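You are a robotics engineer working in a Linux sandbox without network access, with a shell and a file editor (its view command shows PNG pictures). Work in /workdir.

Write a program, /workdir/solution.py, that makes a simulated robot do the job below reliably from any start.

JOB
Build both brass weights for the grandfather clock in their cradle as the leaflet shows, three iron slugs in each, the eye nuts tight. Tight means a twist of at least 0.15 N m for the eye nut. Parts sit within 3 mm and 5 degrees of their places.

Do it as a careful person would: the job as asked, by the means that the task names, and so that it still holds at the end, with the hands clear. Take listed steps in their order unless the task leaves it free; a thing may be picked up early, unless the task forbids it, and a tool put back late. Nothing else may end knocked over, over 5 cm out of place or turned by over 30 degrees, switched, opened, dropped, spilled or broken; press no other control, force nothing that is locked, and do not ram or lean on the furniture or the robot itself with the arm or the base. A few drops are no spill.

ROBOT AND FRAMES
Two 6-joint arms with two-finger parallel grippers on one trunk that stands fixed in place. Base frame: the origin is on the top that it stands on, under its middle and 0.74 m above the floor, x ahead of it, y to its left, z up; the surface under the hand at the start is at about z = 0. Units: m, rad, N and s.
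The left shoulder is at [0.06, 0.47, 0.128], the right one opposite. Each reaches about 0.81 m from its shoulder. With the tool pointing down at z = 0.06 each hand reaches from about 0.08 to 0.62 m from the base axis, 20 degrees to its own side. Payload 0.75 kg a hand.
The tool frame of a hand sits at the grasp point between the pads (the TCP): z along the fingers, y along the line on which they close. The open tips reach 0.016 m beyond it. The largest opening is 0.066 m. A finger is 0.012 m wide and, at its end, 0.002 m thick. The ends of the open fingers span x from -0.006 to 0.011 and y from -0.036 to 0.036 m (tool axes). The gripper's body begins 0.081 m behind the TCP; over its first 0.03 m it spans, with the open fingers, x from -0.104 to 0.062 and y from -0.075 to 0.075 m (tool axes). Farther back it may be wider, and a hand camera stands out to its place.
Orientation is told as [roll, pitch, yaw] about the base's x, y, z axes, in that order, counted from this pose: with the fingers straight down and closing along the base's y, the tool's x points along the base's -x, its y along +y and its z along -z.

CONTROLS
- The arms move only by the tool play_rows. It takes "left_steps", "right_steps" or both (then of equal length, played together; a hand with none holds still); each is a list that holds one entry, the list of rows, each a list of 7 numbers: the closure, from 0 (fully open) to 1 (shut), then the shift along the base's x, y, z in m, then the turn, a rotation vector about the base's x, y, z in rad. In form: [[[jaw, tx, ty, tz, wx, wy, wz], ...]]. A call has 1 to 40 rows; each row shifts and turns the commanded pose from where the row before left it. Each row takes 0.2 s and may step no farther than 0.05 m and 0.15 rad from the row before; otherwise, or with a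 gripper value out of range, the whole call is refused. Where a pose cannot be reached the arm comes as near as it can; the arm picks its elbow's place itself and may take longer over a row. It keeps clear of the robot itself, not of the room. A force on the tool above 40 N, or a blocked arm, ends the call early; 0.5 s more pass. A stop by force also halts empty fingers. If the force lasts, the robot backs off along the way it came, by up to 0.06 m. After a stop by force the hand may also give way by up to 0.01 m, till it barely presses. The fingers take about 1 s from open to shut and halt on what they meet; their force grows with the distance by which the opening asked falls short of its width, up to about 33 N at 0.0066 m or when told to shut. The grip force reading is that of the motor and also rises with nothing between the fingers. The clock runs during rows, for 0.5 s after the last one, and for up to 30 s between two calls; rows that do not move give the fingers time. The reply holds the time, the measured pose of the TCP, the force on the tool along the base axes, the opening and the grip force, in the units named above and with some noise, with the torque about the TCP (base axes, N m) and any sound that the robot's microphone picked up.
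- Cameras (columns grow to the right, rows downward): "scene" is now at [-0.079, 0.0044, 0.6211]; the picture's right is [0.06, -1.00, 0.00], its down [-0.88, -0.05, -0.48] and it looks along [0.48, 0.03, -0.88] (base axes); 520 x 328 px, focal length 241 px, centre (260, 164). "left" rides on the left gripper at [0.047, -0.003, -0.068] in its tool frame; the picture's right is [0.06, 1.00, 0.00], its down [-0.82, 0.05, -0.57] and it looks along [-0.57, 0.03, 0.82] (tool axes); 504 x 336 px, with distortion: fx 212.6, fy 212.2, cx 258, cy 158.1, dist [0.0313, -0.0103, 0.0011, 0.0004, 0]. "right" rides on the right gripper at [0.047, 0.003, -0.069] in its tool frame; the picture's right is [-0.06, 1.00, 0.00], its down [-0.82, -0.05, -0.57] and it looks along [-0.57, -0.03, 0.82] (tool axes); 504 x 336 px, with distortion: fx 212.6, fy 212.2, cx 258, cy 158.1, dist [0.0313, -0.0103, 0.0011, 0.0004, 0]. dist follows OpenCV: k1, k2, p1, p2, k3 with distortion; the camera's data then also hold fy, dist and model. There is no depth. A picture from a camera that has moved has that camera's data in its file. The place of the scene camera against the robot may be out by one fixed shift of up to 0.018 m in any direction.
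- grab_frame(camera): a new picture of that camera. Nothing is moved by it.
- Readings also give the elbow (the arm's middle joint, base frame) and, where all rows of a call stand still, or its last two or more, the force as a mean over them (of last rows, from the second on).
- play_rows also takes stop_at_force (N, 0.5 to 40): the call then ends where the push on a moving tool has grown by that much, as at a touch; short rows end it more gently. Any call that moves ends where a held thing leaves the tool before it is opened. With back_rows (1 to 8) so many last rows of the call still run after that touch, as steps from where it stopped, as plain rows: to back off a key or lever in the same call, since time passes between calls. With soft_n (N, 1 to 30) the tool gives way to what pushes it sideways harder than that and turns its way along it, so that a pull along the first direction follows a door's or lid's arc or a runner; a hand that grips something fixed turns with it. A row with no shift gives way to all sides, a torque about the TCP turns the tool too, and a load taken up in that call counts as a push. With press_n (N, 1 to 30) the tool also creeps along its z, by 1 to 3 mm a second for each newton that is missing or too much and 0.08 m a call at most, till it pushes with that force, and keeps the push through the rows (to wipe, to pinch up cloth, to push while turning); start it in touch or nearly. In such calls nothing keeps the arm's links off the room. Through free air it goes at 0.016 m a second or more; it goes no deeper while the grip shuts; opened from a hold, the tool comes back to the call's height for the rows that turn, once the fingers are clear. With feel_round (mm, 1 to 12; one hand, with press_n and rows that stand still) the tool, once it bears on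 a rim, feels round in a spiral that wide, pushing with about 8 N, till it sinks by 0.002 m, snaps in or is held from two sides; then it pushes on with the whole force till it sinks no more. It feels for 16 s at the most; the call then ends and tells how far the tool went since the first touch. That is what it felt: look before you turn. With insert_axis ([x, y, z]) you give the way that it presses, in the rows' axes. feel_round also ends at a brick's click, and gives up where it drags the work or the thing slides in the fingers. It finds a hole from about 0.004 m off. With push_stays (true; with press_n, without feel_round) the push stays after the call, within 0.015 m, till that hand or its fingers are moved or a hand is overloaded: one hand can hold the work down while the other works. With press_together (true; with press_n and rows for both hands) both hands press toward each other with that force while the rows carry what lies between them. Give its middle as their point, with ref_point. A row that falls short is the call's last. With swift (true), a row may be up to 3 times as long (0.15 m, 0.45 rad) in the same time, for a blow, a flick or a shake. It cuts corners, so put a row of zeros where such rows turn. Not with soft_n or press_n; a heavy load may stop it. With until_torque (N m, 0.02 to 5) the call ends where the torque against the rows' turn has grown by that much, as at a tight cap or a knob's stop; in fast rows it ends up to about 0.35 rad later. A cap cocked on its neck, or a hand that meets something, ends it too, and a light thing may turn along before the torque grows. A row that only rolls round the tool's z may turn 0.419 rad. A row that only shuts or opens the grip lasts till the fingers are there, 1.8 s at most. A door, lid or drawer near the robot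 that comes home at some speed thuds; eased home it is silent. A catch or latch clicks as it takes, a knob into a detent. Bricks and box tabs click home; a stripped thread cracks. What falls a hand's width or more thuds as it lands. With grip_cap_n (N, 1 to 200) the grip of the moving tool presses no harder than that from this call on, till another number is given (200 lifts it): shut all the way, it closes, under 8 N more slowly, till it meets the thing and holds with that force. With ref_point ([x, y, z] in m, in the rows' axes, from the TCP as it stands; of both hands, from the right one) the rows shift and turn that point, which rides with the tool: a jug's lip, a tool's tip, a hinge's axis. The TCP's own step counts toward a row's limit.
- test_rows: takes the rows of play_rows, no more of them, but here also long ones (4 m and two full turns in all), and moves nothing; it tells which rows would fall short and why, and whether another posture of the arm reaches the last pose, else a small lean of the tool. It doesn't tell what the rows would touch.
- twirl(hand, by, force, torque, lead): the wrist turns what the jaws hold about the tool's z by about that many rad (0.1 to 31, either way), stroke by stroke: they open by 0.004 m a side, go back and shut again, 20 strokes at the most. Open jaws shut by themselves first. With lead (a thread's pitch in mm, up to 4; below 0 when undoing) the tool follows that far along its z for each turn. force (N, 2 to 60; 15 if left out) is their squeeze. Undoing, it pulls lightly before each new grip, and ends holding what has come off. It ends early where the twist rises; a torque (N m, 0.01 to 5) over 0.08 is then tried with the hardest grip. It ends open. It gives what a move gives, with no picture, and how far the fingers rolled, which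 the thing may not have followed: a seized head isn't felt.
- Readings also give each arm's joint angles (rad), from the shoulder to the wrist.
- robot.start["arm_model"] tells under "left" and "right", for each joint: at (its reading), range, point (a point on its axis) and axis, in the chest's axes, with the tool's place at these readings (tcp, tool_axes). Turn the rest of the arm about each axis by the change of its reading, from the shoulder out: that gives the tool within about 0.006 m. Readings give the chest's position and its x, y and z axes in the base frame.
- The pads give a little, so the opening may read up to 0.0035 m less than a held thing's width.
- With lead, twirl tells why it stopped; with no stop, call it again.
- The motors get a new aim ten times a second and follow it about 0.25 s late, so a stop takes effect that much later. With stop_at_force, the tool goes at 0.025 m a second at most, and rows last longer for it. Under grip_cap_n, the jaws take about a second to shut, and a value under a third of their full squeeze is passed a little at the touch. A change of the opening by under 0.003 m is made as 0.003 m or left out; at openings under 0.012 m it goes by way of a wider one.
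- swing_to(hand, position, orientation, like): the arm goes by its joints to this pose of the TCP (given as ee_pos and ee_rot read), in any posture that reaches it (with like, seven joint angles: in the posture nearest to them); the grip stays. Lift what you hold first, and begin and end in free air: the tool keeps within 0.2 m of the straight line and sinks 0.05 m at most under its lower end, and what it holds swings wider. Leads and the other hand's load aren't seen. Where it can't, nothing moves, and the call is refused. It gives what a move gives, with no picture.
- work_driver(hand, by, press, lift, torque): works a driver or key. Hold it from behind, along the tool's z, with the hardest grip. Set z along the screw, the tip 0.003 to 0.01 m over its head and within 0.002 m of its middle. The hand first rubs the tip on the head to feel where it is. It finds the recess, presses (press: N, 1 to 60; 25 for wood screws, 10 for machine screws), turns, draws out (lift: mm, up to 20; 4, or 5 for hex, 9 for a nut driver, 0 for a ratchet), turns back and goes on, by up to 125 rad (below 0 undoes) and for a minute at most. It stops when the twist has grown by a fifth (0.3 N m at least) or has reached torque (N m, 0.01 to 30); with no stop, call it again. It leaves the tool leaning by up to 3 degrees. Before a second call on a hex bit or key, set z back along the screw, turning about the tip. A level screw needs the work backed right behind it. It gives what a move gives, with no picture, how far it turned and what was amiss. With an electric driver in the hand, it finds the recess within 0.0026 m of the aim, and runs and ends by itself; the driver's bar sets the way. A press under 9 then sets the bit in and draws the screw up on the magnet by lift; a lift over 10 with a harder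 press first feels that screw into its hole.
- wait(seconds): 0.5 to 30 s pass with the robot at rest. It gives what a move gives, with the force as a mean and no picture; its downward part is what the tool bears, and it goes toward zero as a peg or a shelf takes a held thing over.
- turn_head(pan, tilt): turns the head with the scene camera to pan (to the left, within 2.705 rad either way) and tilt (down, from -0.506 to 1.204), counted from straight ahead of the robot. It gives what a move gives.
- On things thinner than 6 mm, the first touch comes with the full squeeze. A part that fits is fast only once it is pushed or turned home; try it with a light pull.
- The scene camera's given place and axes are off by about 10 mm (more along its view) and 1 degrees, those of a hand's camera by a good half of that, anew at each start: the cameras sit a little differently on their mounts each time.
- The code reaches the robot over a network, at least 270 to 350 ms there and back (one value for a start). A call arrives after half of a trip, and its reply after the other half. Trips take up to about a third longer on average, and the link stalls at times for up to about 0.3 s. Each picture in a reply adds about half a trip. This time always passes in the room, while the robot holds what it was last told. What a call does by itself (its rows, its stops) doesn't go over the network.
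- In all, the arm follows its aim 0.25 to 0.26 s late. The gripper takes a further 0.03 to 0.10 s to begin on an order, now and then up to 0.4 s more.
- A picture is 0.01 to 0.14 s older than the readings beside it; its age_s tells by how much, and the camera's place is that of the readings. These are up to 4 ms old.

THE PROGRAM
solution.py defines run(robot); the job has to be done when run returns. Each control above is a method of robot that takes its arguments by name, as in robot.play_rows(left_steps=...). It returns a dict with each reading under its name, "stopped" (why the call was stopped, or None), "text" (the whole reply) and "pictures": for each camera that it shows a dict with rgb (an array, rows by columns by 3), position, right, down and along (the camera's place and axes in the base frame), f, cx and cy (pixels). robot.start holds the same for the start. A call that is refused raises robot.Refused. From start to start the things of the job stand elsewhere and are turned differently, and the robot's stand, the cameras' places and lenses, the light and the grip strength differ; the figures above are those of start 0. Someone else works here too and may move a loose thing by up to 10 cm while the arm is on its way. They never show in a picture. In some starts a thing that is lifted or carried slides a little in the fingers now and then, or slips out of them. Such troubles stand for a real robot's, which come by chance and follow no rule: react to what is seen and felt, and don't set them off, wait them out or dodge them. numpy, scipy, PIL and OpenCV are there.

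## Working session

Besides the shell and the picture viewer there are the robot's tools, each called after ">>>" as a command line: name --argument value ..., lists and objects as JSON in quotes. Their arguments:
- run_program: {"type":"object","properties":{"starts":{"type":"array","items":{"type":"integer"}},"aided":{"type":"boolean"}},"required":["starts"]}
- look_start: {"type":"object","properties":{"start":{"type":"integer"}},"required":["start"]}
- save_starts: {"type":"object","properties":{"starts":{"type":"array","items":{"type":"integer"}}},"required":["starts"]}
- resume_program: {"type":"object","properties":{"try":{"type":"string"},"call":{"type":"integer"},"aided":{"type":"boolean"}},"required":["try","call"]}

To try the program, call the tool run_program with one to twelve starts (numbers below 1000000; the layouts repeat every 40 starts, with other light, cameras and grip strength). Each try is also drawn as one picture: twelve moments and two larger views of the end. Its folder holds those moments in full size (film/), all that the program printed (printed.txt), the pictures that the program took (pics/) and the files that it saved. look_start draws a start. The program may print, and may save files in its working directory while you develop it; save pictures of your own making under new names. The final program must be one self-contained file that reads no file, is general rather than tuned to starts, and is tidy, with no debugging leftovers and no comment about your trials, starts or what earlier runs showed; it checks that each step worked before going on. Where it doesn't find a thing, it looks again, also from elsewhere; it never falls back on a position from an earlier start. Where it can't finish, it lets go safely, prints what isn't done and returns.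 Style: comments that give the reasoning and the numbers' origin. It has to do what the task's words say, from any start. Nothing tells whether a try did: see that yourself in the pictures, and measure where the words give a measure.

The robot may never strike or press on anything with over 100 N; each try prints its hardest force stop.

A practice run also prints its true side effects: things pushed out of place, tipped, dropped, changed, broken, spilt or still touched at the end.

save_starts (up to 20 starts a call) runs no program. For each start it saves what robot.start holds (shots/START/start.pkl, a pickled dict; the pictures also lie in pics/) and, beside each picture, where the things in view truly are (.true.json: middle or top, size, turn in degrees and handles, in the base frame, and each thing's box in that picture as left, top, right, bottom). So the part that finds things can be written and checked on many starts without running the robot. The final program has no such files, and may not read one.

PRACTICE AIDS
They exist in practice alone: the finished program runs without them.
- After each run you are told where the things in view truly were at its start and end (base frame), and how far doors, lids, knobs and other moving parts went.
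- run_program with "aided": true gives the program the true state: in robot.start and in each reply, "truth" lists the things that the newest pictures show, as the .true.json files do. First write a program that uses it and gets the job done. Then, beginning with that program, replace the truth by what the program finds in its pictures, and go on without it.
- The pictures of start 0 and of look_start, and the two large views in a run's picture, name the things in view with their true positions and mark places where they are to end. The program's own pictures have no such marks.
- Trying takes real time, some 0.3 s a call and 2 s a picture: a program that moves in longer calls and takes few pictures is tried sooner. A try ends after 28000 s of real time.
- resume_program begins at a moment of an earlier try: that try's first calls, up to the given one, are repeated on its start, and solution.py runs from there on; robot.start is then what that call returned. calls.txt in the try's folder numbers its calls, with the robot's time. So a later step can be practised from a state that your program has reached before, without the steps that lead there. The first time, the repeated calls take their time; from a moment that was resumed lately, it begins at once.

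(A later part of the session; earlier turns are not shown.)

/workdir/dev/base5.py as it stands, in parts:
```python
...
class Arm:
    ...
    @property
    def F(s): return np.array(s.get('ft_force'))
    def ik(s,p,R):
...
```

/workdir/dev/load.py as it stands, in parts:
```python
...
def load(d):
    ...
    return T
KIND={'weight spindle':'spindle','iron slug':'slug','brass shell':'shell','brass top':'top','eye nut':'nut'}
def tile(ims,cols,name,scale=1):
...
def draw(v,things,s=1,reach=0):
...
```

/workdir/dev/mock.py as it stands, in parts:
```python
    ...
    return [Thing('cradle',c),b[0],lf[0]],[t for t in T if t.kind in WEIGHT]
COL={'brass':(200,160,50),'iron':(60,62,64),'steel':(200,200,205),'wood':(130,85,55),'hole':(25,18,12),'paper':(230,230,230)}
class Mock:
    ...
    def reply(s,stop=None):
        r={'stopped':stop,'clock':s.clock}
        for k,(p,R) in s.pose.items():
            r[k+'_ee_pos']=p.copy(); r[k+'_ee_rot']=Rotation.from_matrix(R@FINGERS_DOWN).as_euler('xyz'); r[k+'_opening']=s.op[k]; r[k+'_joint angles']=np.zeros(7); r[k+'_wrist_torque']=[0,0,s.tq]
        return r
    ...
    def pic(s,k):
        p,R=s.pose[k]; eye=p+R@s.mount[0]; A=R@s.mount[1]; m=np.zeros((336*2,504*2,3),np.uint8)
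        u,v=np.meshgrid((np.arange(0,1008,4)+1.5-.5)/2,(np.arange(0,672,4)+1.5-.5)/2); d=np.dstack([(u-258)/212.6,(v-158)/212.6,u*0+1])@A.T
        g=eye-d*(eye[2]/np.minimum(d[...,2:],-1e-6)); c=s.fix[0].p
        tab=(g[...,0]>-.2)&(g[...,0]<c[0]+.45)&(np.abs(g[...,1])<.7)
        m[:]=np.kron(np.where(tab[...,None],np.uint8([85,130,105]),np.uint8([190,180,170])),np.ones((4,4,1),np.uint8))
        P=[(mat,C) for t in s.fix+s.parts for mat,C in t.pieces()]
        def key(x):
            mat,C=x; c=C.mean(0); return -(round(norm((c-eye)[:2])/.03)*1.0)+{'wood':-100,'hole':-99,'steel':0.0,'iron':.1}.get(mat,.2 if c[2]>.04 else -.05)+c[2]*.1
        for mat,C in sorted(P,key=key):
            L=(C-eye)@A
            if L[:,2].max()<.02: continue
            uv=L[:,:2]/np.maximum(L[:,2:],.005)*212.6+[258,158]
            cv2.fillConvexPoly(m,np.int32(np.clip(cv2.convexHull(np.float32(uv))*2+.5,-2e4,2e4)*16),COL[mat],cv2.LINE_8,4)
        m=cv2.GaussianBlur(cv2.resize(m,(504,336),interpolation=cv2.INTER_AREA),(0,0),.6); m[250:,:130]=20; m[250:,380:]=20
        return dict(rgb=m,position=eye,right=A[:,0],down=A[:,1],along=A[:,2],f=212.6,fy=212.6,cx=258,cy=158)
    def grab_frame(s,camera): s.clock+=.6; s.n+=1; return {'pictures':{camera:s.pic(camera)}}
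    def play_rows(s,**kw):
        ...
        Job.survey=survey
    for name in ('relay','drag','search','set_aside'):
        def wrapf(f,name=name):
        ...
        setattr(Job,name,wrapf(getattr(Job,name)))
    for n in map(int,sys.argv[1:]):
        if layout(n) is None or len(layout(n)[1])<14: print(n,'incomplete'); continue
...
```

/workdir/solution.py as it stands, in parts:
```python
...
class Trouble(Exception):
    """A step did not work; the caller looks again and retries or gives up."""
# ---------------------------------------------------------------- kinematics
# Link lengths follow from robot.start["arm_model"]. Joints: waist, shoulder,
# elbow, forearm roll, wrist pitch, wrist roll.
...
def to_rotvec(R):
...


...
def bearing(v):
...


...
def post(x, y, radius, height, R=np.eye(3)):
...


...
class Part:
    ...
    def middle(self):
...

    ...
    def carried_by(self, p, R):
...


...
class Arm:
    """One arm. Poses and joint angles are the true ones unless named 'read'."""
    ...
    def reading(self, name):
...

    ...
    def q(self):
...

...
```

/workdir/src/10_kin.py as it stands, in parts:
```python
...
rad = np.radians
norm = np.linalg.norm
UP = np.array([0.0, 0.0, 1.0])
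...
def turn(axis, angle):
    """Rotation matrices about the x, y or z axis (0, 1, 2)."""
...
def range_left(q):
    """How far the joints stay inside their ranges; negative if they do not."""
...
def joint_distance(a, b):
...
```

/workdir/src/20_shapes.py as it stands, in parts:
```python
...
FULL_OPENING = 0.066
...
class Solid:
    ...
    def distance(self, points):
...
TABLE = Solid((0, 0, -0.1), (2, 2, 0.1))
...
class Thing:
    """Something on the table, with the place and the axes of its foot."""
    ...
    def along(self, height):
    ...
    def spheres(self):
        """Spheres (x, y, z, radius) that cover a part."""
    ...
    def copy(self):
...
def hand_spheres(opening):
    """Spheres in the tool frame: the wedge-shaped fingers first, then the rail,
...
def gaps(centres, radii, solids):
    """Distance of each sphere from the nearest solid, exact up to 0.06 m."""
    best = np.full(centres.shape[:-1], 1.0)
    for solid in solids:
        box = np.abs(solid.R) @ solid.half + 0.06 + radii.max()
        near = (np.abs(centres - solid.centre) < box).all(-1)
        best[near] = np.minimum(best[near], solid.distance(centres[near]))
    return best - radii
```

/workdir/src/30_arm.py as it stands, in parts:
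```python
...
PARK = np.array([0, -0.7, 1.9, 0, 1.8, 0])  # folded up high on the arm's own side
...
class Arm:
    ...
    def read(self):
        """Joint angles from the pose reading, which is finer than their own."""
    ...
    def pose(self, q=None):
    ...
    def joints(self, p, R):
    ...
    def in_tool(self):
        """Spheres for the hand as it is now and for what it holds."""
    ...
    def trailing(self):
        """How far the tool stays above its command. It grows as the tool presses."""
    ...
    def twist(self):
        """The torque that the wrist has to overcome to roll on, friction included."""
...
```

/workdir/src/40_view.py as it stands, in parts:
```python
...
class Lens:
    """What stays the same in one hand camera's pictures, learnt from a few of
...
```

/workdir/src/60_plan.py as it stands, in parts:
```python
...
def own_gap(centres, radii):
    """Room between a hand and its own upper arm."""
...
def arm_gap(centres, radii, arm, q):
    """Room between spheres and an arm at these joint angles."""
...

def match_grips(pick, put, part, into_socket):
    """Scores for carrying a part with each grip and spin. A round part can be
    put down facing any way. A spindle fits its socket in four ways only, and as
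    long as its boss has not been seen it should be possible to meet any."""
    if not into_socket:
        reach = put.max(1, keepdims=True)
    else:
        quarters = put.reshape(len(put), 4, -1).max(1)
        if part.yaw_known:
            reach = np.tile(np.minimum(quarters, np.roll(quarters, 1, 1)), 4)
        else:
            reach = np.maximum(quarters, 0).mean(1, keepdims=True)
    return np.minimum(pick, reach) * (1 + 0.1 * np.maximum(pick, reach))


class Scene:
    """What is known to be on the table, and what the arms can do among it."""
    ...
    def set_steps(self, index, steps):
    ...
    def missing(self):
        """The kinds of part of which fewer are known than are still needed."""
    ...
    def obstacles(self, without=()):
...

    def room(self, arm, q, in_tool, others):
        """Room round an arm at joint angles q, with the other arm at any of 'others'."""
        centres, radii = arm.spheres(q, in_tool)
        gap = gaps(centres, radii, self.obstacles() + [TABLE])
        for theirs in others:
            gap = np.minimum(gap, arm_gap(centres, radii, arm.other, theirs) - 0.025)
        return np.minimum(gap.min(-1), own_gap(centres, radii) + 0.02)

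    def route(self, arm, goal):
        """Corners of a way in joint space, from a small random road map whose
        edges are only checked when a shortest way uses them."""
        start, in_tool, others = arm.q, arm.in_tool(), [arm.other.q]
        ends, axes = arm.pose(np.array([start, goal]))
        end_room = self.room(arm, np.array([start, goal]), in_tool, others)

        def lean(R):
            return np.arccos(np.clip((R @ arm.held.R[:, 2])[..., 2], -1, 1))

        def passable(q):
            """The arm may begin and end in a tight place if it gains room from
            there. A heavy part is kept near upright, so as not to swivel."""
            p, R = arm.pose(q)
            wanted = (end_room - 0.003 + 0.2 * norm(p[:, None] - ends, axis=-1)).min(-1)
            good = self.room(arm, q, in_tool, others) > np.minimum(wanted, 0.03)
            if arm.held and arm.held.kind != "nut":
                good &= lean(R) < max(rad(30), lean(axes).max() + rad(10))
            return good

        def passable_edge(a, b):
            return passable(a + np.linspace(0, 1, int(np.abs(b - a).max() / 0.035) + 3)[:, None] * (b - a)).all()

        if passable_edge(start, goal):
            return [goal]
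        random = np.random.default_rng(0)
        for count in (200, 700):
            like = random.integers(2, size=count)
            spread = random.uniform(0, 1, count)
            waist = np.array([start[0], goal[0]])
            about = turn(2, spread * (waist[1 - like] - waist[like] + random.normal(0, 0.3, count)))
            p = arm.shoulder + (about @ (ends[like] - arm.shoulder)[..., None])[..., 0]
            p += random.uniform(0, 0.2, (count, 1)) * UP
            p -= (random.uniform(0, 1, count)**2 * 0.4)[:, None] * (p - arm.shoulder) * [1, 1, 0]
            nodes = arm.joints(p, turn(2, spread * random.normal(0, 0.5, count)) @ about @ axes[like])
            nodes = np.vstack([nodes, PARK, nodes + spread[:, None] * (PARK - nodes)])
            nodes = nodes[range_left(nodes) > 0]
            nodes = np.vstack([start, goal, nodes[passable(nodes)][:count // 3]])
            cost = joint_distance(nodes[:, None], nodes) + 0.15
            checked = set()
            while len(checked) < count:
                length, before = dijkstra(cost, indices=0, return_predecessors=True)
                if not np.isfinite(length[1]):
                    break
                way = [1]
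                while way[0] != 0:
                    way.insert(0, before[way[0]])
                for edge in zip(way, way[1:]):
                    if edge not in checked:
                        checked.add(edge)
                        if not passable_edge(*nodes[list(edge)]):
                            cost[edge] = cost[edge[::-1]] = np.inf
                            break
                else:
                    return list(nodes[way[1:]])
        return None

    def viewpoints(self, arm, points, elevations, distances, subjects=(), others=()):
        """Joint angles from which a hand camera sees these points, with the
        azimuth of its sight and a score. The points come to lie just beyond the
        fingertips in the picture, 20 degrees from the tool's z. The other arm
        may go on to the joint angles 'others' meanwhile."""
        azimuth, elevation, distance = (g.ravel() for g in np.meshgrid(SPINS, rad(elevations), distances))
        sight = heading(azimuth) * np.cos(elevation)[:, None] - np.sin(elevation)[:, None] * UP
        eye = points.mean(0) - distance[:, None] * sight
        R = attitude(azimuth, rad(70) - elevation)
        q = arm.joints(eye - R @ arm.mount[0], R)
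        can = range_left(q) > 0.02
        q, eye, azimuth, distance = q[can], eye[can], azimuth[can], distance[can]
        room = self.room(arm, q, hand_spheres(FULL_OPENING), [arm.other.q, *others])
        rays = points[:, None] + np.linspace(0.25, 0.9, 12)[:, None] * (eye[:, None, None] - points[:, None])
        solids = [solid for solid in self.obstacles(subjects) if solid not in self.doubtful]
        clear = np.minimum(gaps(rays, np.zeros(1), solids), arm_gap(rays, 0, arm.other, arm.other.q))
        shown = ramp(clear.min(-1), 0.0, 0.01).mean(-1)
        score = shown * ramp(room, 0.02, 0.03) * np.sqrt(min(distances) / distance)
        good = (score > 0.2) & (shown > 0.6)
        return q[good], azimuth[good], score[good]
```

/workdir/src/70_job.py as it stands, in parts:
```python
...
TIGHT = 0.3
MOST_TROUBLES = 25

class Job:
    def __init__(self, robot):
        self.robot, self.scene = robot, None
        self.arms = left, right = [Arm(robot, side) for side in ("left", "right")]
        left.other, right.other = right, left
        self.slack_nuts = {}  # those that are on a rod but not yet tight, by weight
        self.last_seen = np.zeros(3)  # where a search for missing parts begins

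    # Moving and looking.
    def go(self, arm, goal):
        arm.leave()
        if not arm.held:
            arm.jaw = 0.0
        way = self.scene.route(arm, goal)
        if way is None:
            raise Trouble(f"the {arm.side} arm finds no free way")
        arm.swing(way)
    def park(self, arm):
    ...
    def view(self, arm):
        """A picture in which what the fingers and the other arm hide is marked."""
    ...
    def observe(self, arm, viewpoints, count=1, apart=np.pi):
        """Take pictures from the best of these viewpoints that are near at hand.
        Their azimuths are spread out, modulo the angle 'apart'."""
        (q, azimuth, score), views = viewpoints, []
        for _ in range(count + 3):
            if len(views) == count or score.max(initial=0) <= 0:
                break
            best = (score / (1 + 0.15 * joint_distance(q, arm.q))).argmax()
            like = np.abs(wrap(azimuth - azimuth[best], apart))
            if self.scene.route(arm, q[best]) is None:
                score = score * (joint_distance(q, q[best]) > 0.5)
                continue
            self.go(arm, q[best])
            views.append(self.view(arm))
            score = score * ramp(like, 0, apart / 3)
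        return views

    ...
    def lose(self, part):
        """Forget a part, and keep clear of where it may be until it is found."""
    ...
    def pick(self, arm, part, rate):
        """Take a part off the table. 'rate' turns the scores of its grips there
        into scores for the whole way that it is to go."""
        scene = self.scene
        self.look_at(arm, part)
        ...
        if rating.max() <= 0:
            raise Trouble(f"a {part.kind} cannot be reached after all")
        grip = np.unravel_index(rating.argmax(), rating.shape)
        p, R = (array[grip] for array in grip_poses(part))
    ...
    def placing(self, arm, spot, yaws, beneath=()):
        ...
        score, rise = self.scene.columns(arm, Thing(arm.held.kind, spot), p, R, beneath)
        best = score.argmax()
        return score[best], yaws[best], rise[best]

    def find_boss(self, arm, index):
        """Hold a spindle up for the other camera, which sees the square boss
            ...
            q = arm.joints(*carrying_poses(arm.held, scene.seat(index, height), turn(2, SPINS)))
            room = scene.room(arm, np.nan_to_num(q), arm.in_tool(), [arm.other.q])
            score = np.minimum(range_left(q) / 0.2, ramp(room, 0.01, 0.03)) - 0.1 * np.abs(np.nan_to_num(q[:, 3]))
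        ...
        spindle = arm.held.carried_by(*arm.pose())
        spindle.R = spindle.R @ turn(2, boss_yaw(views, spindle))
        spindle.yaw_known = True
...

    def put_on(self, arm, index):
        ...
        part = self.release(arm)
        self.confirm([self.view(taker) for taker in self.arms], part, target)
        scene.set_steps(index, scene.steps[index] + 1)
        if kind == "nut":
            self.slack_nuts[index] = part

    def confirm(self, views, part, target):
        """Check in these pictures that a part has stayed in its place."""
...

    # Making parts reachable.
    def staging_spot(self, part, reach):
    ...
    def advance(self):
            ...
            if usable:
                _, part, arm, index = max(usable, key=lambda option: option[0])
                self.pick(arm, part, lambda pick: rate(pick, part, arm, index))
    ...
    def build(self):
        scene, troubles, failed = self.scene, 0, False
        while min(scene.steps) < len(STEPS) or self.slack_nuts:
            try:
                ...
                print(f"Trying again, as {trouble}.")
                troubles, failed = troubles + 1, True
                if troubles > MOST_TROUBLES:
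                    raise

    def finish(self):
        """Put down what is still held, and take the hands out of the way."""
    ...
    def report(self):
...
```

```bash
cd /workdir; cat > dev/dbg1.py <<'EOF'
src=open('dev/mock.py').read()
src=src.replace("    for n in map(int,sys.argv[1:]):","""    _route=Scene.route
    def route(self,arm,goal):
        t=time.time(); r=_route(self,arm,goal)
        if r is None or time.time()-t>1:
            Q=np.array([arm.q,goal]); print('\\nroute',r and len(r),round(time.time()-t,1),arm.side,arm.held and arm.held.kind,Q.round(2).tolist(),arm.pose(Q)[0].round(3).tolist(),self.room(arm,Q,arm.in_tool(),[arm.other.q]),traceback.extract_stack()[-3].name)
            if r is None: sys.exit()
        return r
    Scene.route=route
    _pl=Job.placing
    def placing(self,arm,spot,yaws,beneath=()):
        r=_pl(self,arm,spot,yaws,beneath)
        if beneath: print('placing',arm.side,arm.held.kind,spot.round(3),len(yaws),np.round(r,2),np.degrees(np.arccos(-arm.held.R[2,2])).round())
        return r
    Job.placing=placing
    for n in map(int,sys.argv[1:]):""")
exec(src)
EOF
FAST=1 OMP_NUM_THREADS=1 timeout 500 python dev/dbg1.py 0 2>&1 | tail -40
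```

```text
layout 0 placing left spindle [0.28 0.04 0.01] 4 [0.94 3.14 0.11] 40.0
placing left spindle [0.28 0.04 0.01] 1 [0.94 3.14 0.11] 40.0
placing left spindle [ 0.28 -0.08  0.01] 4 [-0.38  1.57  0.11] 40.0
  set_aside  None;placing left spindle [ 0.28 -0.08  0.01] 4 [0.94 0.   0.11] 40.0
placing left spindle [ 0.28 -0.08  0.01] 1 [0.94 0.   0.11] 40.0

route 3 2.5 left slug [[-0.97, 0.57, 1.37, -0.14, 0.65, 0.25], [-1.12, 0.1, 2.12, -0.72, 0.72, 1.48]] [[0.382, -0.033, 0.07], [0.149, 0.083, 0.07]] [0.0247 0.0255] set_aside
  set_aside  None;  relay slug True;placing left slug [0.28  0.04  0.033] 36 [0.93 0.87 0.18] 51.0

route None 6.8 left slug [[-2.12, 0.44, 1.77, 0.64, 1.59, -2.47], [-0.77, 0.41, 1.22, -0.88, 1.62, 1.68]] [[-0.005, 0.132, 0.07], [0.282, 0.041, 0.237]] [0.0247 0.0084] put_on
```

```bash
cd /workdir; python - <<'EOF'
def sub(f,a,b,n=1):
    s=open(f).read(); assert s.count(a)>=1,(f,a); open(f,'w').write(s.replace(a,b) if n==0 else s.replace(a,b,n))
f='/workdir/src/60_plan.py'
s=open(f).read()
i=s.index("    def room(self"); j=s.index("    def viewpoints")
s=s[:i]+'''    def route(self, arm, goal):
        """Corners of a way in joint space, from a small random road map whose
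        edges are only checked when a shortest way uses them."""
        start, in_tool, solids, others = arm.q, arm.in_tool(), self.obstacles(), [arm.other.q]
        ends, axes = arm.pose(np.array([start, goal]))
        end_room = room_round(arm, np.array([start, goal]), in_tool, solids, others)

        def lean(R):
            return np.arccos(np.clip((R @ arm.held.R[:, 2])[..., 2], -1, 1))

        def passable(q):
            """The arm may begin and end in a tight place if it gains room from
            there. A part is kept near upright, so as not to swivel."""
            p, R = arm.pose(q)
            wanted = (end_room - 0.003 + 0.2 * norm(p[:, None] - ends, axis=-1)).min(-1)
            good = room_round(arm, q, in_tool, solids, others) > np.minimum(wanted, 0.03)
            if arm.held:
                good &= lean(R) < max(rad(45), lean(axes).max() + rad(10))
            return good

        def passable_edge(a, b):
            line = a + np.linspace(0, 1, int(joint_distance(a, b) / 0.03) + 3)[:, None] * (b - a)
            return passable(line[::6]).all() and passable(line).all()

        if passable_edge(start, goal):
            return [goal]
        random = np.random.default_rng(0)
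        for count in (150, 400, 1000):
            # Poses above either end, the more turned and drawn in the farther from it.
            like = random.integers(2, size=count)
            spread = random.uniform(0, 1, count)
            waist = np.array([start[0], goal[0]])
            about = turn(2, spread * (waist[1 - like] - waist[like] + random.normal(0, 0.3, count)))
            p = arm.shoulder + (about @ (ends[like] - arm.shoulder)[..., None])[..., 0]
            p += np.outer(np.sqrt(random.uniform(0, 1, count)) * np.maximum(0.32 - p[:, 2], 0.08), UP)
            p -= (np.sqrt(spread) * random.uniform(0, 0.45, count))[:, None] * (p - arm.shoulder) * [1, 1, 0]
            nodes = arm.joints(p, turn(2, spread * random.normal(0, 1, count)) @ about @ axes[like])
            nodes = np.vstack([PARK, nodes, nodes + spread[:, None] * (PARK - nodes)])
            nodes = nodes[range_left(nodes) > 0]
            nodes = np.vstack([start, goal, random.permutation(nodes[passable(nodes)])[:count // 3]])
            length = joint_distance(nodes[:, None], nodes)
            cost, checked = length + 0.15 + 0.1 * length**2, set()
            while len(checked) < count:
                total, before = dijkstra(cost, indices=0, return_predecessors=True)
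                if not np.isfinite(total[1]):
                    break
                way = [1]
                while way[0] != 0:
                    way.insert(0, before[way[0]])
                for edge in zip(way, way[1:]):
                    if edge not in checked:
                        checked.add(edge)
                        if not passable_edge(*nodes[list(edge)]):
                            cost[edge] = cost[edge[::-1]] = np.inf
                            break
                else:
                    return list(nodes[way[1:]])
        return None

'''+s[j:]
s=s.replace('''def match_grips(''','''def room_round(arm, q, in_tool, solids, others):
    """Room round an arm at joint angles q, with the other arm at any of 'others'."""
    centres, radii = arm.spheres(q, in_tool)
    gap = gaps(centres, radii, solids + [TABLE])
    for theirs in others:
        gap = np.minimum(gap, arm_gap(centres, radii, arm.other, theirs) - 0.025)
    return np.minimum(gap.min(-1), own_gap(centres, radii) + 0.02)


def match_grips(''')
s=s.replace("room = self.room(arm, q, hand_spheres(FULL_OPENING), [arm.other.q, *others])","room = room_round(arm, q, hand_spheres(FULL_OPENING), self.obstacles(), [arm.other.q, *others])")
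open(f,'w').write(s)
f='/workdir/src/70_job.py'
sub(f,"room = scene.room(arm, np.nan_to_num(q), arm.in_tool(), [arm.other.q])","room = room_round(arm, np.nan_to_num(q), arm.in_tool(), scene.obstacles(), [arm.other.q])")
sub(f,'''        best = score.argmax()
        return score[best], yaws[best], rise[best]''','''        best = (score / (1 + 0.05 * joint_distance(np.nan_to_num(arm.joints(p, R)), arm.q))).argmax()
        return score[best], yaws[best], rise[best]''')
f='/workdir/src/20_shapes.py'
sub(f,'''    for solid in solids:
        box = np.abs(solid.R) @ solid.half + 0.06 + radii.max()
        near = (np.abs(centres - solid.centre) < box).all(-1)
        best[near] = np.minimum(best[near], solid.distance(centres[near]))
    return best - radii''','''    x, y, z = np.moveaxis(centres, -1, 0).copy()
    for solid in solids:
        box = np.abs(solid.R) @ solid.half + 0.06 + radii.max()
        near = ((np.abs(x - solid.centre[0]) < box[0]) & (np.abs(y - solid.centre[1]) < box[1])
                & (z - solid.centre[2] < box[2]))
        if near.any():
            best[near] = np.minimum(best[near], solid.distance(centres[near]))
    return best - radii''')
sub('/workdir/dev/dbg1.py',"self.room(arm,Q,arm.in_tool(),[arm.other.q])","room_round(arm,Q,arm.in_tool(),self.obstacles(),[arm.other.q])")
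sub('/workdir/dev/dbg1.py',"if beneath: print","if beneath and r[0]<.3: print")
EOF
FAST=1 OMP_NUM_THREADS=1 timeout 500 python -m cProfile -o /tmp/prof dev/dbg1.py 0 2>&1 | tail -40; python -c "
import pstats; pstats.Stats('/tmp/prof').sort_stats('cumtime').print_stats(28)" | tail -32 | cut -c1-150
```

```text
layout 0 placing left spindle [ 0.28 -0.08  0.01] 4 [-0.38  1.57  0.11] 40.0
  set_aside  None;
route 3 1.7 left slug [[-0.97, 0.57, 1.37, -0.14, 0.65, 0.25], [-1.12, 0.1, 2.12, -0.72, 0.72, 1.48]] [[0.382, -0.033, 0.07], [0.149, 0.083, 0.07]] [0.0247 0.0255] set_aside
  set_aside  None;  relay slug True;Trying again, as the slug in the hand cannot be made out.
Trying again, as the slug in the hand cannot be made out.
Trying again, as the slug in the hand cannot be made out.
Trying again, as the slug in the hand cannot be made out.
Trying again, as the slug in the hand cannot be made out.
Trying again, as the slug in the hand cannot be made out.
Trying again, as the slug in the hand cannot be made out.
Trying again, as the slug in the hand cannot be made out.
Trying again, as the slug in the hand cannot be made out.
Trying again, as the slug in the hand cannot be made out.
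Trying again, as the slug in the hand cannot be made out.
Trying again, as the slug in the hand cannot be made out.
Trying again, as the slug in the hand cannot be made out.
Trying again, as the slug in the hand cannot be made out.
Trying again, as the slug in the hand cannot be made out.
Trying again, as the slug in the hand cannot be made out.
Trying again, as the slug in the hand cannot be made out.
Trying again, as the slug in the hand cannot be made out.
Trying again, as the slug in the hand cannot be made out.
Trying again, as the slug in the hand cannot be made out.
Trying again, as the slug in the hand cannot be made out.
Trying again, as the slug in the hand cannot be made out.
Trying again, as the slug in the hand cannot be made out.
Trying again, as the slug in the hand cannot be made out.
Trying again, as the slug in the hand cannot be made out.
Trying again, as the slug in the hand cannot be made out.
Giving up, as the slug in the hand cannot be made out.
  set_aside  None;Weight 1: not done: slug, slug, slug, shell, top, nut.
Weight 2: not done: slug, slug, slug, shell, top, nut.
  clock 686 calls 314 cpu 16 off 0.4172 worst (np.float64(0.0179), 81)

   ncalls  tottime  percall  cumtime  percall filename:lineno(function)
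    439/1    0.009    0.000   16.706   16.706 {built-in method builtins.exec}
        1    0.000    0.000   16.706   16.706 dev/dbg1.py:1(<module>)
        1    0.000    0.000   16.215   16.215 /workdir/src/70_job.py:539(run)
        1    0.001    0.001   15.809   15.809 /workdir/src/70_job.py:502(build)
       30    0.001    0.000   15.722    0.524 /workdir/src/70_job.py:452(advance)
       29    0.002    0.000    7.502    0.259 /workdir/src/70_job.py:247(put_on)
      110    0.001    0.000    5.670    0.052 /workdir/src/70_job.py:32(go)
     5716    2.971    0.001    4.862    0.001 /workdir/src/20_shapes.py:172(gaps)
      315    0.075    0.000    4.801    0.015 /workdir/src/60_plan.py:118(columns)
      272    0.004    0.000    4.578    0.017 /workdir/src/60_plan.py:154(grip_scores)
      151    0.003    0.000    4.311    0.029 <string>:90(route)
      151    0.172    0.001    4.305    0.029 /workdir/src/60_plan.py:189(route)
      4/3    0.000    0.000    3.952    1.317 <string>:85(g)
1704/1110    0.002    0.000    3.454    0.003 {built-in method builtins.any}
        6    0.000    0.000    3.438    0.573 /workdir/src/70_job.py:483(<genexpr>)
        1    0.000    0.000    3.438    3.438 /workdir/src/70_job.py:339(relay)
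     2082    0.024    0.000    3.319    0.002 /workdir/src/60_plan.py:50(room_round)
     1893    0.030    0.000    2.937    0.002 /workdir/src/60_plan.py:199(passable)
       35    0.001    0.000    2.564    0.073 /workdir/src/70_job.py:52(observe)
        3    0.000    0.000    2.473    0.824 /workdir/src/70_job.py:322(set_aside)
     1398    0.017    0.000    2.469    0.002 /workdir/src/60_plan.py:209(passable_edge)
       30    0.001    0.000    2.430    0.081 /workdir/src/70_job.py:198(measure)
      217    0.049    0.000    2.266    0.010 /workdir/src/30_arm.py:110(follow)
      130    0.001    0.000    2.226    0.017 /workdir/src/60_plan.py:160(fitting_scores)
        5    0.001    0.000    2.129    0.426 /workdir/src/70_job.py:143(pick)
       69    0.129    0.002    2.030    0.029 /workdir/src/50_find.py:8(fit)
   523787    1.989    0.000    1.989    0.000 {method 'reduce' of 'numpy.ufunc' objects}
      112    0.007    0.000    1.944    0.017 /workdir/src/30_arm.py:137(swing)
```

```bash
cd /workdir; cat > dev/dbg2.py <<'EOF'
src=open('dev/mock.py').read()
src=src.replace("    for n in map(int,sys.argv[1:]):","""    _sup=support
    def support(views,t):
        r=_sup(views,t); fn=traceback.extract_stack()[-2].name
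        if fn in('measure','locate') and (r[0]<15 or r[1]<.4) or fn=='confirm' and r[1]<0:
            print(fn,t.kind,t.p,r,len(views),[v.eye.round(2) for v in views]); tile([draw(v,[t]) for v in views],3,'dbg'); sys.exit()
        return r
    for n in map(int,sys.argv[1:]):""")
exec(src)
EOF
FAST=1 OMP_NUM_THREADS=1 timeout 500 python dev/dbg2.py 0 2>&1 | tail -40
```

```text
layout 0   set_aside  None;  set_aside  None;  relay slug True;measure slug [0.2809 0.0398 0.2086] (np.float64(13.26921477246524), np.float64(0.6873634977029819)) 2 [array([ 0.31, -0.16,  0.27]), array([0.2 , 0.05, 0.24])]
```

View /workdir/pics/dbg.png

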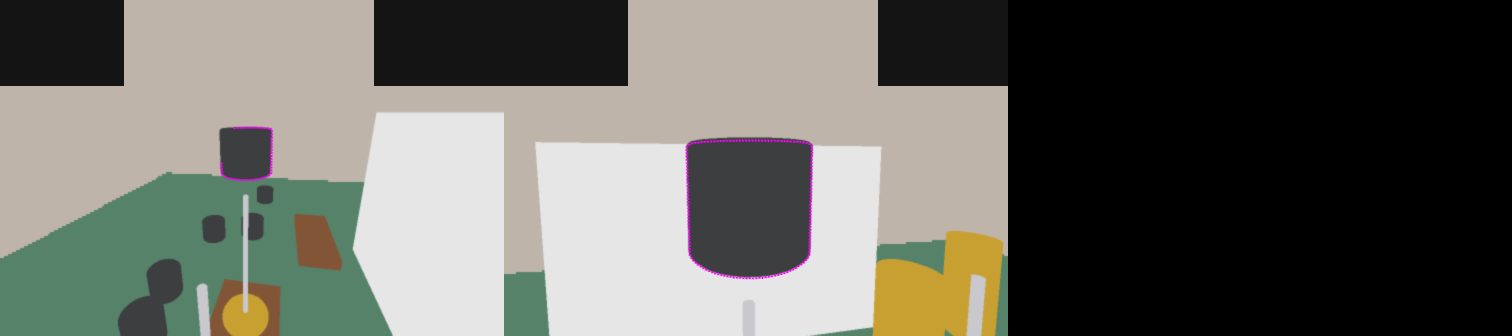

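```bash
cd /workdir; python - <<'EOF'
def sub(f,a,b,n=1):
    s=open(f).read(); assert s.count(a)>=1,(f,a); open(f,'w').write(s.replace(a,b) if n==0 else s.replace(a,b,n))
sub('dev/mock.py','[85,130,105]','[101,125,101]')
sub('dev/mock.py',"'wood':(130,85,55)","'wood':(125,90,66)")
f='src/70_job.py'
sub(f,'''        self.last_seen = np.zeros(3)  # where a search for missing parts begins

''','''        self.last_seen = np.zeros(3)  # where a search for missing parts begins
        self.setbacks = 0  # since the last part went on
        self.random = np.random.default_rng(0)

    def varied(self, scores):
        """Scores with some chance in them after a setback, so that a retry goes
        about it in another way."""
        return scores * (1 - min(0.3 * self.setbacks, 0.8) * self.random.random(np.shape(scores)))

''')
sub(f,"best = (score / (1 + 0.15 * joint_distance(q, arm.q))).argmax()","best = self.varied(score / (1 + 0.15 * joint_distance(q, arm.q))).argmax()")
sub(f,"grip = np.unravel_index(rating.argmax(), rating.shape)","grip = np.unravel_index(self.varied(rating).argmax(), rating.shape)")
sub(f,"best = (score / (1 + 0.05 * joint_distance(np.nan_to_num(arm.joints(p, R)), arm.q))).argmax()","best = self.varied(score / (1 + 0.05 * joint_distance(np.nan_to_num(arm.joints(p, R)), arm.q))).argmax()")
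sub(f,"_, part, arm, index = max(usable, key=lambda option: option[0])","_, part, arm, index = max(usable, key=lambda option: self.varied(option[0]))")
sub(f,'''        scene.set_steps(index, scene.steps[index] + 1)
''','''        scene.set_steps(index, scene.steps[index] + 1)
        self.setbacks = 0
''')
sub(f,'''        scene, troubles, failed = self.scene, 0, False
''','''        scene, failed = self.scene, False
''')
sub(f,'''                troubles, failed = troubles + 1, True
                if troubles > MOST_TROUBLES:
''','''                self.setbacks, failed = self.setbacks + 1, True
                if self.setbacks > MOST_SETBACKS:
''')
sub(f,"MOST_TROUBLES = 25","MOST_SETBACKS = 12  # in a row")
EOF
FAST=1 OMP_NUM_THREADS=1 timeout 500 python dev/dbg2.py 0 2>&1 | tail -20 & FAST=1 OMP_NUM_THREADS=1 timeout 500 python dev/mock.py 10 2>&1 | tail -20; wait
```

```text
layout 0   set_aside  None;  set_aside  None;  relay slug True;locate slug [0.1478 0.0815 0.    ] (np.float64(31.880952707751415), np.float64(0.3188237405603327)) 1 [array([0.11, 0.02, 0.1 ])]
layout 10 Trying again, as the spindle did not stay in its place.
Trying again, as nowhere to be seen: spindle.
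Trying again, as nowhere to be seen: spindle.
Trying again, as nowhere to be seen: spindle.
Trying again, as nowhere to be seen: spindle.
Trying again, as nowhere to be seen: spindle.
Trying again, as nowhere to be seen: spindle.
Trying again, as nowhere to be seen: spindle.
Trying again, as nowhere to be seen: spindle.
Trying again, as nowhere to be seen: spindle.
Trying again, as nowhere to be seen: spindle.
Trying again, as nowhere to be seen: spindle.
Trying again, as nowhere to be seen: spindle.
Giving up, as nowhere to be seen: spindle.
Weight 1: not done: spindle, slug, slug, slug, shell, top, nut.
Weight 2: not done: spindle, slug, slug, slug, shell, top, nut.
  clock 2869 calls 945 cpu 410 off 0.4066 worst (np.float64(0.0277), 390)
```

```bash
cd /workdir; python - <<'EOF'
def sub(f,a,b,n=1):
    s=open(f).read(); assert s.count(a)>=1,(f,a); open(f,'w').write(s.replace(a,b) if n==0 else s.replace(a,b,n))
f='src/70_job.py'
s=open(f).read()
i=s.index("    def confirm("); j=s.index("    # Making parts reachable.")
s=s[:i]+'''    def confirm(self, arm, part, target):
        """Check that a part has stayed in its place. If the pictures from where
        the hands are leave a doubt, the arm looks again from two other sides."""
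        def in_place(views):
            part.p = target.copy()
            fit(views, [part], (4, 3, 2), (0.0015, 0.0015, 0.003, 0.02, 0.02, 0.2 * (part.kind == "nut")))
            count, share = support(views, part)
            return count > 8 and share > 0.1 and norm(part.p - target) < 0.004

        if in_place([self.view(taker) for taker in self.arms]):
            return
        scene = self.scene
        scene.doubtful.append(post(*target[:2], 0.04, 0.23))
        self.park(arm.other)
        viewpoints = scene.viewpoints(arm, part.middle[None], (15, 30, 45), (0.19, 0.23, 0.28),
                                      scene.stacks[0] + scene.stacks[1])
        views = self.observe(arm, viewpoints, 2)
        scene.doubtful.pop()
        if not in_place(views):
            self.lose(part)
            raise Trouble(f"the {part.kind} did not stay in its place")

'''+s[j:]
s=s.replace("self.confirm([self.view(taker) for taker in self.arms], part, target)","self.confirm(arm, part, target)")
open(f,'w').write(s)
EOF
cat > dev/hooks.py <<'EOF'


# ---- dev only
import pickle, time, traceback, sys
np.set_printoptions(precision=4, suppress=True, linewidth=220)
DIAG = open('diag.txt', 'w')
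class Recorder:
    def __init__(s, robot):
        s.robot, s.start, s.Refused = robot, robot.start, robot.Refused
        s.last = robot.start; s.n = 0; s.pics = []; s.truth = robot.start.get('truth'); s.tag = ''; s.events = []; s.checks = {}; s.moves = []; s.extra = {}
    def __getattr__(s, name):
        def call(**kw):
            r = getattr(s.robot, name)(**kw); s.n += 1
            if r.get('truth') is not None: s.truth = r['truth']
            if name == 'grab_frame':
                P = dict(r['pictures'][kw['camera']]); P['png'] = cv2.imencode('.png', P.pop('rgb'))[1]
                s.pics.append(dict(side=kw['camera'], P=P, call=s.n, tag=s.tag, truth=r.get('truth')))
            else:
                s.last = r
                if r.get('stopped'): diag('STOP', r['stopped'][:150])
                t = r.get('text', '')
                for line in t.split('\n'):
                    if any(w in line for w in ('sound', 'thud', 'click', 'crack', 'short')): diag('TEXT', line[:160])
            return r
        return call
    def save(s):
        st = {k: v for k, v in s.start.items() if k != 'pictures'}
        st['pictures'] = {c: {k: v for k, v in P.items() if k != 'rgb'} for c, P in s.start.get('pictures', {}).items()}
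        pickle.dump(dict(start=st, pics=s.pics, events=s.events, checks=s.checks, moves=s.moves, **s.extra), open('log.pkl', 'wb'))
REC = None
def diag(*a): print(REC.n, int(REC.last.get('clock', 0)), *a, file=DIAG, flush=True)
def mm(v): return np.round(np.asarray(v) * 1000, 1).tolist()
_KIND = {'weight spindle': 'spindle', 'iron slug': 'slug', 'brass shell': 'shell', 'brass top': 'top', 'eye nut': 'nut'}
def versus(t, views):
    c = [x for v in views for x in REC.pics[v.number]['truth'] or [] if _KIND.get(x['name']) == t.kind]
    if not c: return ''
    x = min(c[::-1], key=lambda x: norm(np.array(x['centre']) - t.middle))
    return 'err %s tilt %.1f/%s yaw %.1f/%s' % (mm(t.middle - x['centre']), np.degrees(np.arccos(min(1, t.R[2, 2]))), x['tilt'], np.degrees(bearing(t.R[:, 0])), x['yaw'])
def pack(t): return t and (t.kind, t.p.copy(), t.R.copy(), t.yaw_known)
def unpack(x):
    if not x: return None
    t = Thing(*x[:3]); t.yaw_known = x[3]; return t
def packv(views): return [(v.number, v.screens) for v in views]
def hook(owner, name):
    def deco(f):
        old = getattr(owner, name) if owner else globals()[name]
        def new(*a, **k): return f(old, *a, **k)
        setattr(owner, name, new) if owner else globals().__setitem__(name, new)
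    return deco
@hook(Job, 'view')
def _(old, job, arm):
    v = old(job, arm); v.number = len(REC.pics) - 1; return v
@hook(None, 'support')
def _(old, views, t):
    r = old(views, t); fn = sys._getframe(3).f_code.co_name if sys._getframe(2).f_code.co_name == 'new' else sys._getframe(2).f_code.co_name
    if fn in ('measure', 'locate', 'in_place', 'inspect'):
        diag('  ', fn, t.kind, mm(t.p), 'sup %.0f %.2f' % r, 'pics', [v.number for v in views], versus(t, views)); REC.events.append((fn, packv(views), pack(t)))
    return r
@hook(Job, 'measure')
def _(old, job, arm, views, references=()):
    before = arm.held.copy(); REC.events.append(('before', packv(views), pack(before.carried_by(*arm.pose())), arm.pose(), [pack(t) for t in references]))
    r = old(job, arm, views, references)
    diag('   in hand moved', mm(arm.held.middle - before.middle), np.degrees(to_rotvec(arm.held.R @ before.R.T)).round(1), 'refs', [mm(a.along(a.height) - b.along(b.height)) for a, b in zip(r, references)]); return r
@hook(None, 'boss_yaw')
def _(old, views, t):
    REC.events.append(('boss', packv(views), pack(t))); y = old(views, t); u = t.copy(); u.R = u.R @ turn(2, y); diag('   boss', versus(u, views)); return y
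@hook(Arm, 'lower')
def _(old, arm, p, R, tight=()):
    n = REC.n; arm.trace = []; t0 = arm.trailing(); left = old(arm, p, R, tight); e = arm.pose()[0] - p
    diag('   lower', arm.side, 'left', mm(left), 'err', mm(e), 'calls', REC.n - n, ' '.join('%.1f:%.1f,%.1f/%.0f' % (*(1000 * (x - p))[[2, 0, 1]], 1000 * (t - t0)) for x, t in arm.trace)); arm.trace = None; return left
@hook(Arm, 'glide')
def _(old, arm, *a, **k):
    old(arm, *a, **k)
    if getattr(arm, 'trace', None) is not None: arm.trace.append((arm.pose()[0], arm.trailing()))
@hook(Arm, 'play')
def _(old, arm, rows, **k):
    r = old(arm, rows, **k); REC.moves.append((REC.n, arm.side, arm.command.copy(), arm.goal.copy(), arm.q, arm.held and arm.held.kind, arm.jaw, float(arm.reading('opening')), np.r_[arm.reading('ft_force'), arm.reading('wrist_torque')])); return r
@hook(Arm, 'roll')
def _(old, arm, angle, **k):
    r = old(arm, angle, **k); diag('   roll %.2f q6 %.2f twist %.2f open %.4f' % (angle, arm.q[5], arm.twist(), arm.reading('opening')), mm(arm.pose()[0] - arm.pose(arm.goal)[0])); return r
def _tell(name):
    @hook(Job, name)
    def _(old, job, *a):
        diag(name.upper(), *[getattr(x, 'side', None) or (x.kind + str(mm(x.p)) if isinstance(x, Thing) else x if isinstance(x, int) else '') for x in a])
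        try: return old(job, *a)
        except Trouble as e: diag('TROUBLE', e); raise
for _n in ('pick', 'put_on', 'relay', 'drag', 'search', 'set_aside', 'tighten', 'recover', 'find_boss'): _tell(_n)
@hook(Job, 'release')
def _(old, job, arm):
    h = arm.held; diag('   release', h.kind, 'finger tilt %.0f' % np.degrees(np.arccos(-h.R[2, 2])), 'open', float(arm.reading('opening')), 'q', arm.q.round(2)); return old(job, arm)
def checkpoint(job):
    s = job.scene
    REC.checks[REC.n] = dict(fix=[pack(t) for t in s.fixtures], loose=[pack(t) for t in s.loose], steps=list(s.steps), ground=s.ground, slack={i: pack(t) for i, t in job.slack_nuts.items()},
        arms=[dict(held=pack(a.held), table=a.lens.table, free=np.packbits(a.lens.free), **{k: copy.deepcopy(getattr(a, k)) for k in ('errors', 'jaw', 'mount', 'way_out', 'command', 'goal', 'trim', 'sliding', 'reply') if k != 'reply'},
                   reply={k: v for k, v in a.reply.items() if k not in ('pictures', 'text', 'truth', 'arm_model')}) for a in job.arms])
    diag('CHECKPOINT', s.steps)
for _n in ('advance', 'tighten'):
    @hook(Job, _n)
    def _(old, job, *a): checkpoint(job); return old(job, *a)
def restore(robot, C):
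    job = Job.__new__(Job); job.robot = robot; job.arms = []
    for side, d in zip(('left', 'right'), C['arms']):
        a = Arm.__new__(Arm); a.robot, a.side, a.shoulder = robot, side, np.array([0.06, 0.47 if side == 'left' else -0.47, 0.128])
        for k in ('errors', 'jaw', 'mount', 'way_out', 'command', 'goal', 'trim', 'sliding', 'reply'): setattr(a, k, d[k])
        a.held = unpack(d['held']); a.lens = Lens.__new__(Lens); a.lens.table = d['table']; a.lens.free = np.unpackbits(d['free'])[:336 * 504].reshape(336, 504) > 0; job.arms.append(a)
    job.arms[0].other, job.arms[1].other = job.arms[::-1]
    job.scene = Scene([unpack(t) for t in C['fix']], [unpack(t) for t in C['loose']], np.ones(GRID.shape[:2], bool)); job.scene.ground = C['ground']
    for i in (0, 1): job.scene.set_steps(i, C['steps'][i])
    job.slack_nuts = {i: unpack(t) for i, t in C['slack'].items()}; job.last_seen = np.zeros(3); job.setbacks = 0; job.random = np.random.default_rng(0)
    return job
@hook(Job, 'survey')
def _(old, job):
    old(job); s = job.scene; T = [x for e in REC.pics for x in e['truth'] or []]
    diag('SURVEY', len(s.loose), 'missing', s.missing(), 'cradle', mm(s.cradle.p), 'cpu %.0f' % time.process_time())
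    if T: diag('   errs', [(t.kind, mm(min((t.middle - x['centre'] for x in T if _KIND.get(x['name']) == t.kind), key=norm, default=0))) for t in s.loose])
RESUME = None
_run = run
def run(robot):
    global REC
    REC = robot = Recorder(robot)
    try:
        if not RESUME: return _run(robot)
        job = restore(robot, pickle.load(open('/workdir/runs/%s/log.pkl' % RESUME[0], 'rb'))['checks'][RESUME[1]])
        try: job.build()
        except Trouble as e: print('Giving up', e)
        job.finish(); job.report()
    except Exception: print(traceback.format_exc()[-1500:])
    finally: robot.save(); print('clock', robot.last.get('clock'), 'calls', robot.n, 'cpu %.0f' % time.process_time())
EOF
cat > mk.sh <<'EOF'
#!/bin/bash
# mk.sh [dev] [extra python]
cd /workdir; cat src/*.py > solution.py
if [ "$1" = dev ]; then cat dev/hooks.py >> solution.py; echo "$2" >> solution.py; fi
python -m py_compile solution.py && wc -l solution.py
EOF
chmod +x mk.sh; ./mk.sh dev "MOST_SETBACKS = 3"
cat > dev/mockdev.py <<'EOF'
src=open('dev/mock.py').read().replace("    for name in ('relay'","    os.chdir('/tmp'); exec(open('/workdir/dev/hooks.py').read()); os.chdir('/workdir'); MOST_SETBACKS=1; Recorder.save=lambda s:0\n    _ga=Recorder.__getattr__; Recorder.__getattr__=lambda s,n: getattr(s.robot,n) if n in('pic','fix','parts') else _ga(s,n)\n    _sp=support\n    def support(v,t): _sp(v,t); return 99,1\n    for name in ('relay'").replace("r[k+'_opening']=","r[k+'_ft_force']=[0,0,0]; r[k+'_opening']=")
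exec(src)
EOF
FAST=1 OMP_NUM_THREADS=1 timeout 300 python dev/mockdev.py 10 2>&1 | tail -20; tail -25 /tmp/diag.txt | cut -c1-200
```

```text
1930 solution.py
layout 10 Trying again, as the spindle did not stay in its place.
Trying again, as nowhere to be seen: spindle.
Giving up, as nowhere to be seen: spindle.
Weight 1: not done: spindle, slug, slug, slug, shell, top, nut.
Weight 2: not done: spindle, slug, slug, slug, shell, top, nut.
clock 359.2000000000001 calls 133 cpu 17
  clock 359 calls 131 cpu 17 off 0.4066 worst (np.float64(0.0278), 15)
4 7 SURVEY 14 missing [] cradle [330.0, -70.0, 0.0] cpu 1
4 7 CHECKPOINT [0, 0]
4 7 PICK right spindle[446.0, 35.0, 0.0] 
17 30    lower right left -0.5 err [0.0, 0.0, -0.5] calls 7 83.9:0.0,0.0/0 63.9:0.0,0.0/0 43.9:0.0,0.0/-0 23.9:0.0,-0.0/-0 4.0:0.0,0.0/0 1.5:0.0,0.0/0 -0.5:0.0,0.0/0
19 34 PUT_ON right 0
19 34 FIND_BOSS right 0
27 53    in hand moved [-0.3, 0.1, 0.3] [0.2 0.1 0.1] refs []
27 53    boss 
34 76    in hand moved [0.7, -5.0, 1.3] [ 0.  -0.1  0. ] refs [[-0.0, 0.1, 0.1]]
44 92    lower right left -0.5 err [0.0, 0.0, -0.5] calls 9 18.0:-0.0,0.0/-0 15.5:-0.0,-0.0/-0 13.0:-0.0,-0.0/-0 10.5:0.0,0.0/-0 8.0:0.0,-0.0/0 5.5:-0.0,-0.0/-0 3.0:-0.0,-0.0/0 0.5:0.0,-0.0/-0 -0.5:0.
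44 92    release spindle finger tilt 40 open 0.005 q [ 1.21  0.32  1.73 -0.76  1.2   1.88]
54 110 TROUBLE the spindle did not stay in its place
54 110 RECOVER
54 110 SEARCH
132 353 TROUBLE nowhere to be seen: spindle
132 353 RECOVER
133 359 RECOVER
```

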